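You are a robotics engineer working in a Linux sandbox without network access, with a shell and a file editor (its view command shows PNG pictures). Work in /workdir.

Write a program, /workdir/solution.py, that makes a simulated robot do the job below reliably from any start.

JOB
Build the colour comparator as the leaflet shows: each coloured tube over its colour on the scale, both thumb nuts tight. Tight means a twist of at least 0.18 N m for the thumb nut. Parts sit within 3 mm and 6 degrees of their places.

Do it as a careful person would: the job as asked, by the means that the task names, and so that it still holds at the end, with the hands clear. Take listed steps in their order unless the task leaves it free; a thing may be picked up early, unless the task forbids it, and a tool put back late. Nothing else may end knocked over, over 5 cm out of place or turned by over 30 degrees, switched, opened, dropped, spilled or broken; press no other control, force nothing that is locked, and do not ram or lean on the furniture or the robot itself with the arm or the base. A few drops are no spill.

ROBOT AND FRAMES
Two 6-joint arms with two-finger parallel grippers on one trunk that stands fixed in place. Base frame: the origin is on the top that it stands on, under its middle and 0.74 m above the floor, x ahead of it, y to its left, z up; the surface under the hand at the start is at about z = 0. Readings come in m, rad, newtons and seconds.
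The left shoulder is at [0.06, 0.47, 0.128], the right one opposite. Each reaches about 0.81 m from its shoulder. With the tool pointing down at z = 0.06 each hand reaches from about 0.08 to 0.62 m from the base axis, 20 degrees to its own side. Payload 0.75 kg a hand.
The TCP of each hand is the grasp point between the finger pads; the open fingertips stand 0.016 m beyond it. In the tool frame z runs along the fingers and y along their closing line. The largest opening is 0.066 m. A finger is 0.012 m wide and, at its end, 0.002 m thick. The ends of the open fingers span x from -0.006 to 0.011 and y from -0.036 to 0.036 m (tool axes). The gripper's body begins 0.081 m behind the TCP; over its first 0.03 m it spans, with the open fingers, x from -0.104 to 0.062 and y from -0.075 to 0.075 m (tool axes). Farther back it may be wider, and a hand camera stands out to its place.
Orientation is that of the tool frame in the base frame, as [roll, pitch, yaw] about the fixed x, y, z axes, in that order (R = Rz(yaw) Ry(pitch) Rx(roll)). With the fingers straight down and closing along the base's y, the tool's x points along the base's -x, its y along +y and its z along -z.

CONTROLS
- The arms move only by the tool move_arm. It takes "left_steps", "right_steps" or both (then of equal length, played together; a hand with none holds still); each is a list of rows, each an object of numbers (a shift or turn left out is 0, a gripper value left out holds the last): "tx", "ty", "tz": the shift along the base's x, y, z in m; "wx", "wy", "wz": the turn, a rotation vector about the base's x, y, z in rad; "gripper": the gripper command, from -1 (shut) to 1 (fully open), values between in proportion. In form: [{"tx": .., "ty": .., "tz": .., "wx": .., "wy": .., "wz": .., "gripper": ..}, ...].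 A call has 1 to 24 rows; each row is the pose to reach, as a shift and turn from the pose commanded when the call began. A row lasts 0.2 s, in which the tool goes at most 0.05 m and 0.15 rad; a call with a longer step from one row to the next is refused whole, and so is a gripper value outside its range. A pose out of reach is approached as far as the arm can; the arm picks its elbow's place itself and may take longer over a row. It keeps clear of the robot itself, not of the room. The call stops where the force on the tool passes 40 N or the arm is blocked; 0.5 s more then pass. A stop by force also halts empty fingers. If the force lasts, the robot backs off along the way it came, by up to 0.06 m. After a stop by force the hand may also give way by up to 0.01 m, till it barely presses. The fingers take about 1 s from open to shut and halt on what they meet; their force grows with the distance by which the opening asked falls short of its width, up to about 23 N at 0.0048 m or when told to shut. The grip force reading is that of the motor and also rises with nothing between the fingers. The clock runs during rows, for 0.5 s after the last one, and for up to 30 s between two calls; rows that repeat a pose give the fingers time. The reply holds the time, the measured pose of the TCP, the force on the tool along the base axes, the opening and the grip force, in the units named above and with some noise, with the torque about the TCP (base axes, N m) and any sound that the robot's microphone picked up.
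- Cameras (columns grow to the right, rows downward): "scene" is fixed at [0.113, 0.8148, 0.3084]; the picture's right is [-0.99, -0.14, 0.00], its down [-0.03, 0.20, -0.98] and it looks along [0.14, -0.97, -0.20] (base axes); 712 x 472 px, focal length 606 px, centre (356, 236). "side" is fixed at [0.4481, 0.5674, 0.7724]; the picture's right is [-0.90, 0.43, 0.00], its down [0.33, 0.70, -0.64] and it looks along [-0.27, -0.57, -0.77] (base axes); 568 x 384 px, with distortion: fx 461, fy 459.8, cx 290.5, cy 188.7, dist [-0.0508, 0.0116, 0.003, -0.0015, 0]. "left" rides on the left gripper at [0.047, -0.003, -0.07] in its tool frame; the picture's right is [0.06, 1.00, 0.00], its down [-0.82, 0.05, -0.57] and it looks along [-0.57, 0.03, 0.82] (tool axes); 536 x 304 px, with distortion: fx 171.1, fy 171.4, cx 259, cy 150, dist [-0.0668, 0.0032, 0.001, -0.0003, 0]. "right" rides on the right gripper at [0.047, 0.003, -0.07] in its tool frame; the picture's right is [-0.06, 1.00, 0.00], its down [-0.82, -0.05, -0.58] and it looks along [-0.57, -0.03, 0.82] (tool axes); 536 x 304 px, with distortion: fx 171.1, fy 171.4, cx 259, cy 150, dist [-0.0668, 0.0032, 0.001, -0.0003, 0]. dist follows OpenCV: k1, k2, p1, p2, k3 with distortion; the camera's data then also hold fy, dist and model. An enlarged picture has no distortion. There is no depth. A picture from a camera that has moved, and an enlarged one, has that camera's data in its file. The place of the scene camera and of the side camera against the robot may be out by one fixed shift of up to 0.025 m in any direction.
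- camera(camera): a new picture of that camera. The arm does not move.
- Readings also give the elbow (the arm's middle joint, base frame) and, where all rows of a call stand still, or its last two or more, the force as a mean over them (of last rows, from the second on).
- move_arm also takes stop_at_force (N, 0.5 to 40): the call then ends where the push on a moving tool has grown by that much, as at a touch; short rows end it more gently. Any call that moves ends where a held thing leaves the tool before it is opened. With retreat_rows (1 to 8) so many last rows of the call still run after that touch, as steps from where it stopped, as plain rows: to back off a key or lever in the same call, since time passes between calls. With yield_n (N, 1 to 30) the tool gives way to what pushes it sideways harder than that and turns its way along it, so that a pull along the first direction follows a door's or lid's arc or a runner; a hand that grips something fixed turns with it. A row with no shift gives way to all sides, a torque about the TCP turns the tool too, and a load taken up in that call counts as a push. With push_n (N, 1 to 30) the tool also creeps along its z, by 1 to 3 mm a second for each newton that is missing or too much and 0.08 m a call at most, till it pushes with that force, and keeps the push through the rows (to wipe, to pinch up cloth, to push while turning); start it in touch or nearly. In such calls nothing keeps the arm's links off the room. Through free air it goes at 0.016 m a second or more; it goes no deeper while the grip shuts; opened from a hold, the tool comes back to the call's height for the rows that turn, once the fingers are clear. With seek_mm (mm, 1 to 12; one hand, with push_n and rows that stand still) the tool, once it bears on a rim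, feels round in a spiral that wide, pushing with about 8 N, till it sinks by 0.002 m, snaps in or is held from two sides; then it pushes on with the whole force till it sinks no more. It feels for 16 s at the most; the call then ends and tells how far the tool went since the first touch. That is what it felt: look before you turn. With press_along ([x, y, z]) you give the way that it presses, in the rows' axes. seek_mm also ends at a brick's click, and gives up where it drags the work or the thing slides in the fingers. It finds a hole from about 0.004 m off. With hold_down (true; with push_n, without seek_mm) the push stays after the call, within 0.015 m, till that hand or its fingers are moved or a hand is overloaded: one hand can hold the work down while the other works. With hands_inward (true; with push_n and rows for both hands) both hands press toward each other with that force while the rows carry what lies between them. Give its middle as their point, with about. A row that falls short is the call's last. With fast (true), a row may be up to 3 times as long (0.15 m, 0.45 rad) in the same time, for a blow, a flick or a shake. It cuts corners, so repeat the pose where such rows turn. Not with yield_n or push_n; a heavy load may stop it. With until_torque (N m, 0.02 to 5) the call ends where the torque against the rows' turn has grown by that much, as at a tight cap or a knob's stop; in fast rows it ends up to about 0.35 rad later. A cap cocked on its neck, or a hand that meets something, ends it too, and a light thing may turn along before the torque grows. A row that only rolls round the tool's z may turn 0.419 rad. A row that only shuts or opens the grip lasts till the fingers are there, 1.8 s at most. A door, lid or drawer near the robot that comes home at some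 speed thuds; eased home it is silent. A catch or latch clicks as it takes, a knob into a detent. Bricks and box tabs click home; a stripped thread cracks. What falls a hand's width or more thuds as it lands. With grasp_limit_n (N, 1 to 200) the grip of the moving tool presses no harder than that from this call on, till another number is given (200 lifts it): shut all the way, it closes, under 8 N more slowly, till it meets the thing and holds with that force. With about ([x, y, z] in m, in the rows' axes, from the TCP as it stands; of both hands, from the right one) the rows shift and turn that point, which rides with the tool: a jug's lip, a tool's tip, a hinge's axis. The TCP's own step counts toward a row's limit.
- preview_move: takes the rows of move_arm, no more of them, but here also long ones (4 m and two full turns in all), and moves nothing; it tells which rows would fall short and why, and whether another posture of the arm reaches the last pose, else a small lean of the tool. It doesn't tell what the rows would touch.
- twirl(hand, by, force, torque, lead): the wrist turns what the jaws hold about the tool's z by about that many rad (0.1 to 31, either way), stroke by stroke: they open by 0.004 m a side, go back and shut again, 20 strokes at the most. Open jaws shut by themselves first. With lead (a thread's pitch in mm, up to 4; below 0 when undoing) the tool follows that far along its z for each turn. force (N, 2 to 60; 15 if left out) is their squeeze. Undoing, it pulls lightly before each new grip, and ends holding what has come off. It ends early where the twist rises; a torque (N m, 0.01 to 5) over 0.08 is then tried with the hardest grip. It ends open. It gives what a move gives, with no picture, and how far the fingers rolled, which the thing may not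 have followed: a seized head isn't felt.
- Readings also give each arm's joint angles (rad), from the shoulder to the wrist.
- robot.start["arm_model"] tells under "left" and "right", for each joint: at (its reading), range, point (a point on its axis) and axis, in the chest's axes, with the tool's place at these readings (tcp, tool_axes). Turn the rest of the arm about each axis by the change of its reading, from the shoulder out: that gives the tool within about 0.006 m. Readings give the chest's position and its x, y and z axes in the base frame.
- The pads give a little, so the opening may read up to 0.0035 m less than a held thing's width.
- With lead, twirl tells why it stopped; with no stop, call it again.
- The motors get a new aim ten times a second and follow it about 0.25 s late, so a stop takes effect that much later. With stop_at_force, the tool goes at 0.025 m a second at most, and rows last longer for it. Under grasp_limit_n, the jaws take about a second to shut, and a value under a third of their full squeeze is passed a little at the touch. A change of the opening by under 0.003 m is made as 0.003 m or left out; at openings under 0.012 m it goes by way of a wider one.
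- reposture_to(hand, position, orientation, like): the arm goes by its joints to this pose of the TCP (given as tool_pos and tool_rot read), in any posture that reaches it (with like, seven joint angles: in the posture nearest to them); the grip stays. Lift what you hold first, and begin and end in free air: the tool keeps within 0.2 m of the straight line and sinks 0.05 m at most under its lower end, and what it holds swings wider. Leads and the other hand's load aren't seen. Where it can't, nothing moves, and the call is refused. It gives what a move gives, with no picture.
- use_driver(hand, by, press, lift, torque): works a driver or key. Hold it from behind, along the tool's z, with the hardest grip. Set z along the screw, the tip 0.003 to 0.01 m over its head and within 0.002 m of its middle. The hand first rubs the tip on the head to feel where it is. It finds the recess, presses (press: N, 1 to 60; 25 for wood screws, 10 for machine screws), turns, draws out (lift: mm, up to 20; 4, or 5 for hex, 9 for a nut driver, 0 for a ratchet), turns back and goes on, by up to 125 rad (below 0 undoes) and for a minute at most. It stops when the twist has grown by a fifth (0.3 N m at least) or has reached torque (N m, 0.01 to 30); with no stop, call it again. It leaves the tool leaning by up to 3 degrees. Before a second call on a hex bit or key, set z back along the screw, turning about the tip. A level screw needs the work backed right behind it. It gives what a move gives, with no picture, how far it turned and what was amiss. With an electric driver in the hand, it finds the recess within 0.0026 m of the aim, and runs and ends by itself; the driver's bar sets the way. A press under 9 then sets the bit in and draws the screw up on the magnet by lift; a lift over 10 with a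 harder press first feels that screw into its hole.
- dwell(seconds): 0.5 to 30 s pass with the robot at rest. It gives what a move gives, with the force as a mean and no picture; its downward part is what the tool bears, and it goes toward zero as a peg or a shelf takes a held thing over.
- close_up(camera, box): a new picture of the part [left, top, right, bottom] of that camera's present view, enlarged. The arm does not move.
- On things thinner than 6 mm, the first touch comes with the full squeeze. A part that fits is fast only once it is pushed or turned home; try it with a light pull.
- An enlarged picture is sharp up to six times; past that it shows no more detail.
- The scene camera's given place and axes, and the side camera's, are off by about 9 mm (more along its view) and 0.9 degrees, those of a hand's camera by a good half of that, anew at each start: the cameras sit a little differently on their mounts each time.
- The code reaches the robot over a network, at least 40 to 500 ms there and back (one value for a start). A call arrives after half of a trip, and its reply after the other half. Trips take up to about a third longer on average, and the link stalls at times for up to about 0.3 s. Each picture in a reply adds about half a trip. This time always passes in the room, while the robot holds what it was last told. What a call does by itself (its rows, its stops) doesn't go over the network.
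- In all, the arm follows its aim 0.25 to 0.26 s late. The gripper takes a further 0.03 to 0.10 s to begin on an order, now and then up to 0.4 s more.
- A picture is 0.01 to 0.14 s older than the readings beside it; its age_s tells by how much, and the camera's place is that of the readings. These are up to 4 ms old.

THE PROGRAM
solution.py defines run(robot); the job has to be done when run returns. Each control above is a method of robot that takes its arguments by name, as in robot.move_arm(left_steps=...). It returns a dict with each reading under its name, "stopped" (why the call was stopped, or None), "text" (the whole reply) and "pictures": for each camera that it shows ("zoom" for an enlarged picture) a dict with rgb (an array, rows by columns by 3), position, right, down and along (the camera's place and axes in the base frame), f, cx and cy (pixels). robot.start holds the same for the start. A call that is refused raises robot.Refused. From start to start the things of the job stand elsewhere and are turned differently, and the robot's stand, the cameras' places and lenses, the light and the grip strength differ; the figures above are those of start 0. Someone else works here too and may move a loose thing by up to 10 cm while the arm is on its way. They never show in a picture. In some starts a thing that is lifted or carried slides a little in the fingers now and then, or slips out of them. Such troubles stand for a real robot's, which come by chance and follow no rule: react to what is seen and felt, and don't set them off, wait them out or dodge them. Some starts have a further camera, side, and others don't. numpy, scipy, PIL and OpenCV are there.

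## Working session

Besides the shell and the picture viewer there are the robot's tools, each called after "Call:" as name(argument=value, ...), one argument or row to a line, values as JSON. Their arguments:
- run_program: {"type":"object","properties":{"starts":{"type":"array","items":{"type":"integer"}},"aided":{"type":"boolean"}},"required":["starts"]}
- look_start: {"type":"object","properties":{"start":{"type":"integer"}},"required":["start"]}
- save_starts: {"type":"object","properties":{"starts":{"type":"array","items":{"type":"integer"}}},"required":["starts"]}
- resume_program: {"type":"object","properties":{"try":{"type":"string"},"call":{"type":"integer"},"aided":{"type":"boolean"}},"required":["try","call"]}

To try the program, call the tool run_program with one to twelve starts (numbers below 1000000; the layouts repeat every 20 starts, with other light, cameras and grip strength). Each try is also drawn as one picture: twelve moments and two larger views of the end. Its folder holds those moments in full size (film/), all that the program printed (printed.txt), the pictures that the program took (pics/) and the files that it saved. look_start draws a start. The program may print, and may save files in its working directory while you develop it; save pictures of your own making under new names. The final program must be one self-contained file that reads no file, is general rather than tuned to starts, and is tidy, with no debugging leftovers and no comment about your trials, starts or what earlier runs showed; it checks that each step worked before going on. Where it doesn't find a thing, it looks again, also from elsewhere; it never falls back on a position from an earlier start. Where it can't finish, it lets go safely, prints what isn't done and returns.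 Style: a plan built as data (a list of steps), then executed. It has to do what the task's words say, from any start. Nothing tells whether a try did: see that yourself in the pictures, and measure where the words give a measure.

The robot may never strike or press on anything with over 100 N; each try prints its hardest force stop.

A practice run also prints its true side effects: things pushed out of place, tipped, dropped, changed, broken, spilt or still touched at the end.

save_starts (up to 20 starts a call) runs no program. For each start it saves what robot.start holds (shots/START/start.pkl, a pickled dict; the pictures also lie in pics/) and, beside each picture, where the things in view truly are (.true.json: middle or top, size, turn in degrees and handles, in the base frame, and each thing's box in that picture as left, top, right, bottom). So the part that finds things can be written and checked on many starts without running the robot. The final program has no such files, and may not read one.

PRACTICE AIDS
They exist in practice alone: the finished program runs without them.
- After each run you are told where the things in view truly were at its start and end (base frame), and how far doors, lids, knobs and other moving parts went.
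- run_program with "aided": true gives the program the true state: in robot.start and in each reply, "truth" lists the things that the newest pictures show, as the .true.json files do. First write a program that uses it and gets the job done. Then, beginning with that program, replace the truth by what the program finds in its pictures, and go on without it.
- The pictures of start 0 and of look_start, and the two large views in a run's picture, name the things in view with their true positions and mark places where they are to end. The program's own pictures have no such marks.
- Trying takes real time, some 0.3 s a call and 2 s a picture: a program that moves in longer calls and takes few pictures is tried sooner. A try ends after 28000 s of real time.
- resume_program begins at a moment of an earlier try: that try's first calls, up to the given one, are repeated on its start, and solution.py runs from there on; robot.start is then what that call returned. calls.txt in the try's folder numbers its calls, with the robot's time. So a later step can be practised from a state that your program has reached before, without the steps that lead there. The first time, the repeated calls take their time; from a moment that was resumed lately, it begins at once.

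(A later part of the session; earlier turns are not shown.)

View /workdir/start0/pics/000_side.png

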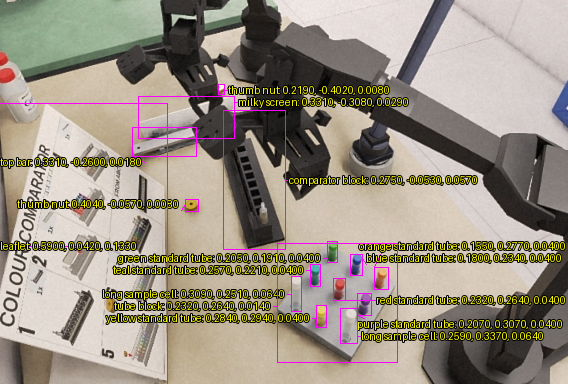

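```bash
cd /workdir && for r in runs/00[2-9]*; do echo $r $(ls $r/pics | grep -c png); done; ls old; ls v | head -80; cat mont.py; cat runs/010_start9/notes.txt | cut -c1-220 | sed -n 1,75p
```

```text
runs/002_start1 4
runs/003_start9 5
runs/004_start9 13
runs/005_start4 27
runs/006_start4 4
runs/007_start4 48
runs/008_start1 112
runs/008_start16 112
runs/009_start9 15
an2.py
ba0.py
ba1.pkl
ba1.py
ba2.py
ba3.py
ba4.py
dev.py
e1.py
e2.py
e3.py
e4.py
fit_008_start1.pkl
fit_008_start16.pkl
kc.py
kc2.py
o1.txt
o2.txt
t.py
vis0.py
a.png
b.png
fit001.jpg
fit002.jpg
fit003.jpg
fit004.jpg
fit005.jpg
fit006.jpg
fit007.jpg
fit008.jpg
fit009.jpg
fit010.jpg
fit011.jpg
fit012.jpg
fit013.jpg
fit014.jpg
fit015.jpg
fit016.jpg
fit017.jpg
fit018.jpg
fit019.jpg
fit020.jpg
fit021.jpg
fit022.jpg
fit023.jpg
fit024.jpg
fit025.jpg
fit026.jpg
fit027.jpg
fit028.jpg
fit029.jpg
fit030.jpg
fit031.jpg
fit032.jpg
fit033.jpg
fit034.jpg
fit035.jpg
fit036.jpg
fit037.jpg
fit038.jpg
fit039.jpg
fit040.jpg
notes.txt
r
import sys,cv2,numpy as np
def mont(files,out,cols=3,w=640,labels=True):
    ims=[]
    for f in files:
        im=cv2.imread(f) if isinstance(f,str) else f
        if im is None: continue
        im=cv2.resize(im,(w,int(im.shape[0]*w/im.shape[1])),interpolation=cv2.INTER_AREA if im.shape[1]>w else cv2.INTER_CUBIC)
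        if labels and isinstance(f,str): cv2.putText(im,f[-32:],(4,14),0,0.45,(0,0,255),1)
        ims.append(im)
    h=max(i.shape[0] for i in ims)
    rows=(len(ims)+cols-1)//cols
    M=np.zeros((rows*h,cols*w,3),np.uint8)
    for k,i in enumerate(ims): M[k//cols*h:k//cols*h+i.shape[0],k%cols*w:k%cols*w+w]=i
    cv2.imwrite(out,M)
if __name__=='__main__':
    mont(sys.argv[4:],sys.argv[1],int(sys.argv[2]),int(sys.argv[3]))
[0] fit 1 0.0s finger 1.00/1.00/33 d[ 7.9 -5.9 -8.9  0.5  0.3 -0.2] | finger 1.00/1.00/33 d[ 8.1 -5.9 -8.3  0.5  0.3 -0.2]
[0] fit 2 0.0s finger 0.94/0.86/33 d[-1.7  7.8  3.1 -0.4 -0.2  0.1] | finger 1.00/1.00/33 d[-1.7  7.8  2.6 -0.4 -0.2  0.1]
[6] fit 3 0.5s block 0.49/0.29/683 d[20.6  5.5 -6.8  0.9 -2.6 -0.4] | finger 0.97/0.95/33 d[-0.   0.   0.2 -0.  -0.1  0. ] | finger 1.00/1.00/33 d[-0.  -0.   0.1 -0.  -0.1  0. ]
[6] fit 4 0.0s finger 0.97/0.95/33 d[-0.   0.   0.2 -0.1 -0.1  0. ] | finger 1.00/1.00/33 d[-0.  -0.   0.1 -0.  -0.1 -0. ]
[6] right q [ 1.4  -0.3   2.11 -0.14  1.01  0.42] off [ 0. -0. -0. -0. -0. -0.] sd [10. 12. 12. 20. 40. 40.] block [194.6  -62.78   0.     0.     0.   -92.81]
[9] fit 5 0.1s block 0.80/0.58/587 d[11.2  1.   8.9 -1.1 -2.4 -1. ] | finger 1.00/1.00/33 d[-0.  -0.   0.  -0.  -0.1 -0. ] | finger 0.88/0.87/33 d[ 0. -0.  0. -0. -0. -0.]
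[9] right q [ 1.15  0.76  0.78  0.11  1.93 -2.81] off [  6.52   1.57   0.98  -4.06 -50.08  -4.5 ] sd [ 7.59 10.15 11.25  7.3   9.29 22.25] block [198.84 -60.08   0.01  -0.     0.   -93.5 ]
[11] fit 6 0.0s block 0.81/0.56/700 d[ 2.   0.9 -0.2 -0.5  0.2 -0.3] | finger 1.00/1.00/33 d[-0.   0.   0.   0.   0.1 -0. ] | finger 1.00/1.00/33 d[ 0.  -0.   0.  -0.   0.1 -0. ]
[11] right q [ 1.28  0.24  1.5   0.    1.45 -1.85] off [  8.64   1.01   1.61 -13.54 -49.68 -39.27] sd [7.43 7.86 9.79 4.09 5.79 8.92] block [201.29 -62.32   0.01  -0.01   0.   -91.55]
[14] fit 7 0.0s block 0.90/0.79/676 d[ 1.9 -1.8  0.9 -0.1  0.3 -0.2] | finger 1.00/1.00/33 d[-0.  -0.   0.  -0.1  0.  -0.1] | finger 1.00/1.00/33 d[ 0.1 -0.  -0.1 -0.1  0.  -0.1]
[14] right q [0.96 0.4  1.33 0.33 1.59 1.18] off [  9.52   9.01  -2.91 -13.59 -47.39 -25.37] sd [7.39 7.17 9.55 3.1  4.58 6.32] block [201.01 -61.21   0.02  -0.01   0.01 -92.44]
[17] fit 8 0.1s block 0.91/0.80/698 d[ 2.4 -9.2  2.6  0.4  0.2 -3.5] | finger 1.00/1.00/33 d[ 0.  0. -0.  0.  0. -0.] | finger 1.00/1.00/33 d[ 0.  0.  0.  0.  0. -0.]
[17] left q [-1.35  0.48  0.92  0.    1.74 -0.31] off [ 15.11   0.29   2.78  -7.45  -7.98 -49.82] sd [ 5.6   9.79 10.53  4.63  8.34 12.43] block [199.91 -61.2    0.02  -0.     0.01 -92.32]
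[19] fit 9 0.0s block 0.86/0.73/543 d[ 0.4  0.5  1.   0.2 -0.5  0. ] | finger 0.91/0.85/33 d[ 0.1  0.   0.1 -0.1  0.2 -0. ] | finger 1.00/1.00/33 d[-0.   0.  -0.  -0.   0.1 -0. ]
[19] left q [-1.35  0.71  0.68  0.01  1.75  2.28] off [ 12.83  -2.56   2.44  -7.27  -3.39 -54.04] sd [ 4.34  9.49 10.44  3.34  6.84  9.97] block [198.69 -60.27   0.02  -0.01   0.01 -92.21]
[21] fit 10 0.1s block 0.76/0.66/540 d[-0.7  0.  -0.1 -0.1  0.2  0.6] | finger 0.97/0.95/33 d[-0. -0. -0.  0.  0. -0.] | finger 0.91/0.86/33 d[-0. -0. -0. -0.  0. -0.]
[21] left q [-0.8   0.48  1.6  -1.12  1.27  2.06] off [ 11.77   1.49  -5.28  -5.67   5.47 -55.12] sd [2.65 8.48 8.88 2.46 3.21 3.44] block [198.79 -60.49   0.04   0.     0.02 -92.17]
[24] fit 11 0.0s block 0.95/0.87/521 d[-0.1  0.4 -0.  -0.2  0.2 -0.2] | finger 1.00/1.00/33 d[-0.  -0.   0.  -0.1  0.  -0.1] | finger 1.00/1.00/33 d[ 0.  -0.  -0.1 -0.1 -0.  -0.1]
[24] left q [-1.22  0.52  1.08 -0.27  1.32 -2.16] off [ 11.38   0.87  -6.97  -4.85   3.05 -56.64] sd [2.61 8.45 8.74 2.35 2.99 3.25] block [199.02 -60.67   0.05   0.     0.02 -92.18]
[27] fit 12 0.0s rack 0.83/0.56/224 d[-3.4  3.6 -0.6 -0.2  0.1  0.5]
[28] choose 34 clear 17.9 [-1.43 -0.06  2.18  0.    1.02  0.04]
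[30] hover err [-0.33 -0.4  -1.51  0.16 -0.06 -0.21]
[32] fit 13 0.1s rack 0.95/0.90/116 d[ 3.2 -1.8  0.7 -0.1 -0.3  0.5] | green 0.81/0.73/86 d[ 3.7 -1.3  1.2 -0.1 -0.5  0.4] | finger 0.98/0.90/58 d[ 0.1  0.   0.1  0.  -0.   0. ] | finger 0.98/0.96/58 d[ 0.1 -0.   0.1  0.
[33] grasp err [ 0.18 -0.14 -1.04  0.22  0.1   0.26]
[34] grasp err2 [-0.42  0.66 -1.04  0.05 -0.08 -0.08]
[35] gap 14.6 26.8 err [-0.52  0.36  0.26 -0.11 -0.2   0.04]
[36] gap 14.6 26.9 inhand [-0.41  0.48  0.27  0.19  0.13  0.04]
[39] fit 14 0.2s green 0.59/0.38/34 d[-0.1 -0.1  0.4 -0.2  0.2  0. ] | finger 1.00/1.00/58 d[ 0.1  0.1  0.1  0.   0.  -0. ] | finger 0.95/0.89/56 d[ 0.1 -0.1  0.1  0.   0.  -0. ]
[39] inhand [-0.57  0.6  -0.18  0.4   0.3   0.04]
[39] choose 34 clear 21.1 [-1.3   0.59  1.17  0.01  1.38 -0.04]
[40] over [-1.56  0.12  1.02  0.06  0.43 -0.02]
[43] fit 15 0.2s block 0.89/0.71/257 d[ 0.2 -0.5  0.3  0.1  0.1 -0.1] | green 0.68/0.52/38 d[-0.2  0.   0.2  0.   0.2  0. ] | finger 0.55/0.49/60 d[ 0.1  0.1  0.1 -0.   0.  -0. ] | finger 0.96/0.95/56 d[ 0.1 -0.1  0.1  0
[43] looked [-2.06  0.02  1.1   0.3   0.43  0.08] inhand [-0.59  0.62 -0.34  0.41  0.48  0.04]
[44] z 44 [1.33 0.33 1.19 0.16 0.08 0.11]
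[45] z 41 [ 1.11 -0.78  0.89 -0.12  0.01  0.22]
[46] z 38 [-0.28  0.41 -2.18  0.05  0.05 -0.12]
[47] z 38 [ 0.1  -0.86  1.91 -0.18 -0.01 -0.07]
[49] fit 16 0.1s block 0.84/0.64/237 d[-0.1  0.1 -0.1  0.   0.1  0. ] | green 0.74/0.69/19 d[-0.1  0.1  0.   0.   0.1  0. ]
[49] looked [-0.88 -1.3   2.27 -0.07 -0.07 -0.09]
[50] z 29 [ 0.07  0.79 -2.09  0.08  0.08  0.22]
[52] fit 17 0.1s block 0.85/0.70/236 d[ 0.  -0.3 -0.   0.   0.1 -0. ] | green 0.68/0.57/19 d[-0.1  0.   0.   0.   0.1  0. ]
[52] looked [-0.83  0.56 -1.99  0.19 -0.04  0.24]
[53] z 1 [ 0.38  0.38  0.64 -0.04  0.21  0.36]
[54] z -4 [ 0.72  0.16 -0.16 -0.07  0.09  0.14]
[55] released [ 0.2   0.52 -3.92 -0.38 -0.43  0.06]
[59] fit 18 0.1s block 0.83/0.57/421 d[-0.1 -0.1  0.3  0.1  0.1 -0. ] | green 0.94/0.94/82 d[ 0.2 -0.1  1.5 -0.1 -0.6 -0. ]
[59] seated [ 0.33 -0.08  1.11 -0.13 -0.59 -0.  ]
[60] choose 34 clear 17.9 [-1.42 -0.39  2.5   0.    1.03  0.05]
[61] hover err [-1.23  0.34 -1.1   0.33  0.25  0.01]
[63] fit 19 0.1s rack 0.91/0.80/211 d[ 0.6 -0.4  0.1 -0.1 -0.2  0.2] | orange 0.77/0.49/86 d[ 0.8 -0.5  0.1 -0.1 -0.3  0.2] | finger 0.98/0.90/58 d[ 0.  0.  0.  0. -0.  0.] | finger 1.00/1.00/58 d[-0. -0.  0.  0. -0. -0.
[64] grasp err [ 0.21  0.04 -0.9   0.3   0.23 -0.2 ]
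[65] grasp err2 [ 0.81  0.15  0.29 -0.43 -0.1   0.15]
[66] gap 14.6 26.9 err [ 0.4   0.25  0.19 -0.44  0.02  0.03]
[67] gap 14.6 27.2 inhand [-0.2  -0.43  0.2  -0.06  0.43  0.03]
[70] fit 20 0.1s orange 0.83/0.70/30 d[-0.3  0.1  0.4 -0.3 -0.7  0. ] | finger 1.00/1.00/52 d[ 0.1  0.1  0.1 -0.   0.   0. ] | finger 0.98/0.89/55 d[ 0.1 -0.1  0.   0.   0.  -0. ]
[70] inhand [ 0.83  0.02 -0.25  0.25 -0.24  0.03]
[70] choose 35 clear 20.7 [-1.27  0.44  1.42  0.01  1.29 -0.01]
[71] over [ 0.13  0.11  1.99 -0.29  0.08  0.07]
[74] fit 21 0.2s block 0.82/0.67/295 d[-0.2 -0.   0.5  0.   0.  -0.1] | orange 0.94/0.88/34 d[-0.1  0.1  0.3  0.  -0.  -0. ] | finger 0.48/0.44/54 d[ 0.1  0.1  0.1 -0.   0.   0. ] | finger 0.96/0.95/54 d[ 0.  -0.1  0.   
[74] fit 22 0.1s block 0.82/0.67/297 d[-0.2 -0.   0.5  0.   0.  -0.1] | orange 0.94/0.88/34 d[-0.1  0.1  0.3  0.  -0.   0. ] | finger 0.96/0.95/54 d[ 0.  -0.1  0.   0.   0.  -0. ]
[74] looked [-0.46 -0.3   2.36 -0.34 -0.13  0.08] inhand [ 0.97  0.09 -0.53  0.19 -0.29  0.03]
[75] z 44 [ 0.28 -0.35  1.86 -0.34  0.04  0.14]
[76] z 41 [ 0.18 -0.53  0.97 -0.34  0.04  0.15]
[77] z 38 [ 0.07 -0.12  0.29 -0.34  0.04  0.15]
[78] z 38 [-0.67  0.99 -1.2   0.1   0.16  0.15]
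[80] fit 23 0.0s block 0.83/0.69/276 d[ 0.3 -0.3 -0.3 -0.1  0.  -0.1] | orange 0.88/0.78/17 d[-0.1  0.   0.   0.   0.  -0. ]
[80] looked [-1.17  0.68 -0.61  0.18 -0.06  0.18]
[81] z 29 [-0.2   0.73 -0.19  0.27  0.01  0.3 ]
[83] fit 24 0.0s block 0.80/0.63/258 d[ 0.   0.1  0.  -0.   0.  -0.1] | orange 0.88/0.79/17 d[-0.   0.1  0.1  0.   0.  -0. ]
[83] looked [-0.89  0.26 -0.01  0.35 -0.12  0.31]
[84] z 1 [-0.14  0.48  0.07  0.22  0.19  0.45]
[85] z -4 [0.13 0.49 0.67 0.14 0.05 0.22]
[86] released [ 0.42 -0.88 -4.87  0.55  0.05  0.08]
[90] fit 25 0.0s block 0.85/0.73/451 d[ 0.1 -0.3  0.5 -0.  -0.  -0.1] | orange 0.92/0.90/86 d[-0.1 -0.4  1.8 -0.  -1.2 -0. ]
[90] seated [-0.04 -0.2   1.31 -0.02 -1.19 -0.  ]
```

```bash
cd /workdir && ls runs/005_start4/pics | head -60; ls runs/007_start4/pics | grep png | tr '\n' ' '; python3 mont.py v/a.png 4 400 runs/007_start4/pics/*zoom*.png; python3 -c "
import cv2; print(cv2.imread('/workdir/v/a.png').shape)"
```

```text
000_left.json
000_left.png
000_right.json
000_right.png
000_scene.json
000_scene.png
000_side.json
000_side.png
003_zoom.json
003_zoom.png
005_zoom.json
005_zoom.png
006_zoom.json
006_zoom.png
007_zoom.json
007_zoom.png
008_scene.json
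008_scene.png
010_right.json
010_right.png
011_zoom.json
011_zoom.png
012_scene.json
012_scene.png
016_right.json
016_right.png
017_zoom.json
017_zoom.png
018_scene.json
018_scene.png
020_right.json
020_right.png
021_zoom.json
021_zoom.png
022_scene.json
022_scene.png
024_right.json
024_right.png
025_zoom.json
025_zoom.png
026_scene.json
026_scene.png
028_right.json
028_right.png
029_zoom.json
029_zoom.png
030_scene.json
030_scene.png
032_right.json
032_right.png
033_zoom.json
033_zoom.png
034_scene.json
034_scene.png
000_left.png 000_right.png 000_scene.png 000_side.png 005_right.png 006_zoom.png 007_zoom.png 010_right.png 011_zoom.png 012_zoom.png 014_right.png 015_zoom.png 016_zoom.png 018_right.png 019_zoom.png 020_zoom.png 023_right.png 024_zoom.png 025_zoom.png 028_right.png 029_zoom.png 030_zoom.png 032_right.png 033_zoom.png 034_zoom.png 037_right.png 038_zoom.png 039_zoom.png 044_right.png 045_zoom.png 046_zoom.png 049_right.png 050_zoom.png 051_zoom.png 053_right.png 054_zoom.png 055_zoom.png 058_right.png 059_zoom.png 060_zoom.png 063_scene.png 064_zoom.png 065_zoom.png 066_zoom.png 067_zoom.png 068_zoom.png 069_zoom.png 070_zoom.png (2120, 1600, 3)
```

```bash
cd /workdir && P=runs/007_start4/pics; python3 mont.py v/a.png 3 520 $P/005_right.png $P/006_zoom.png $P/007_zoom.png $P/010_right.png $P/011_zoom.png $P/012_zoom.png $P/014_right.png $P/015_zoom.png $P/016_zoom.png $P/018_right.png $P/019_zoom.png $P/020_zoom.png
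```

```text
(no output)
```

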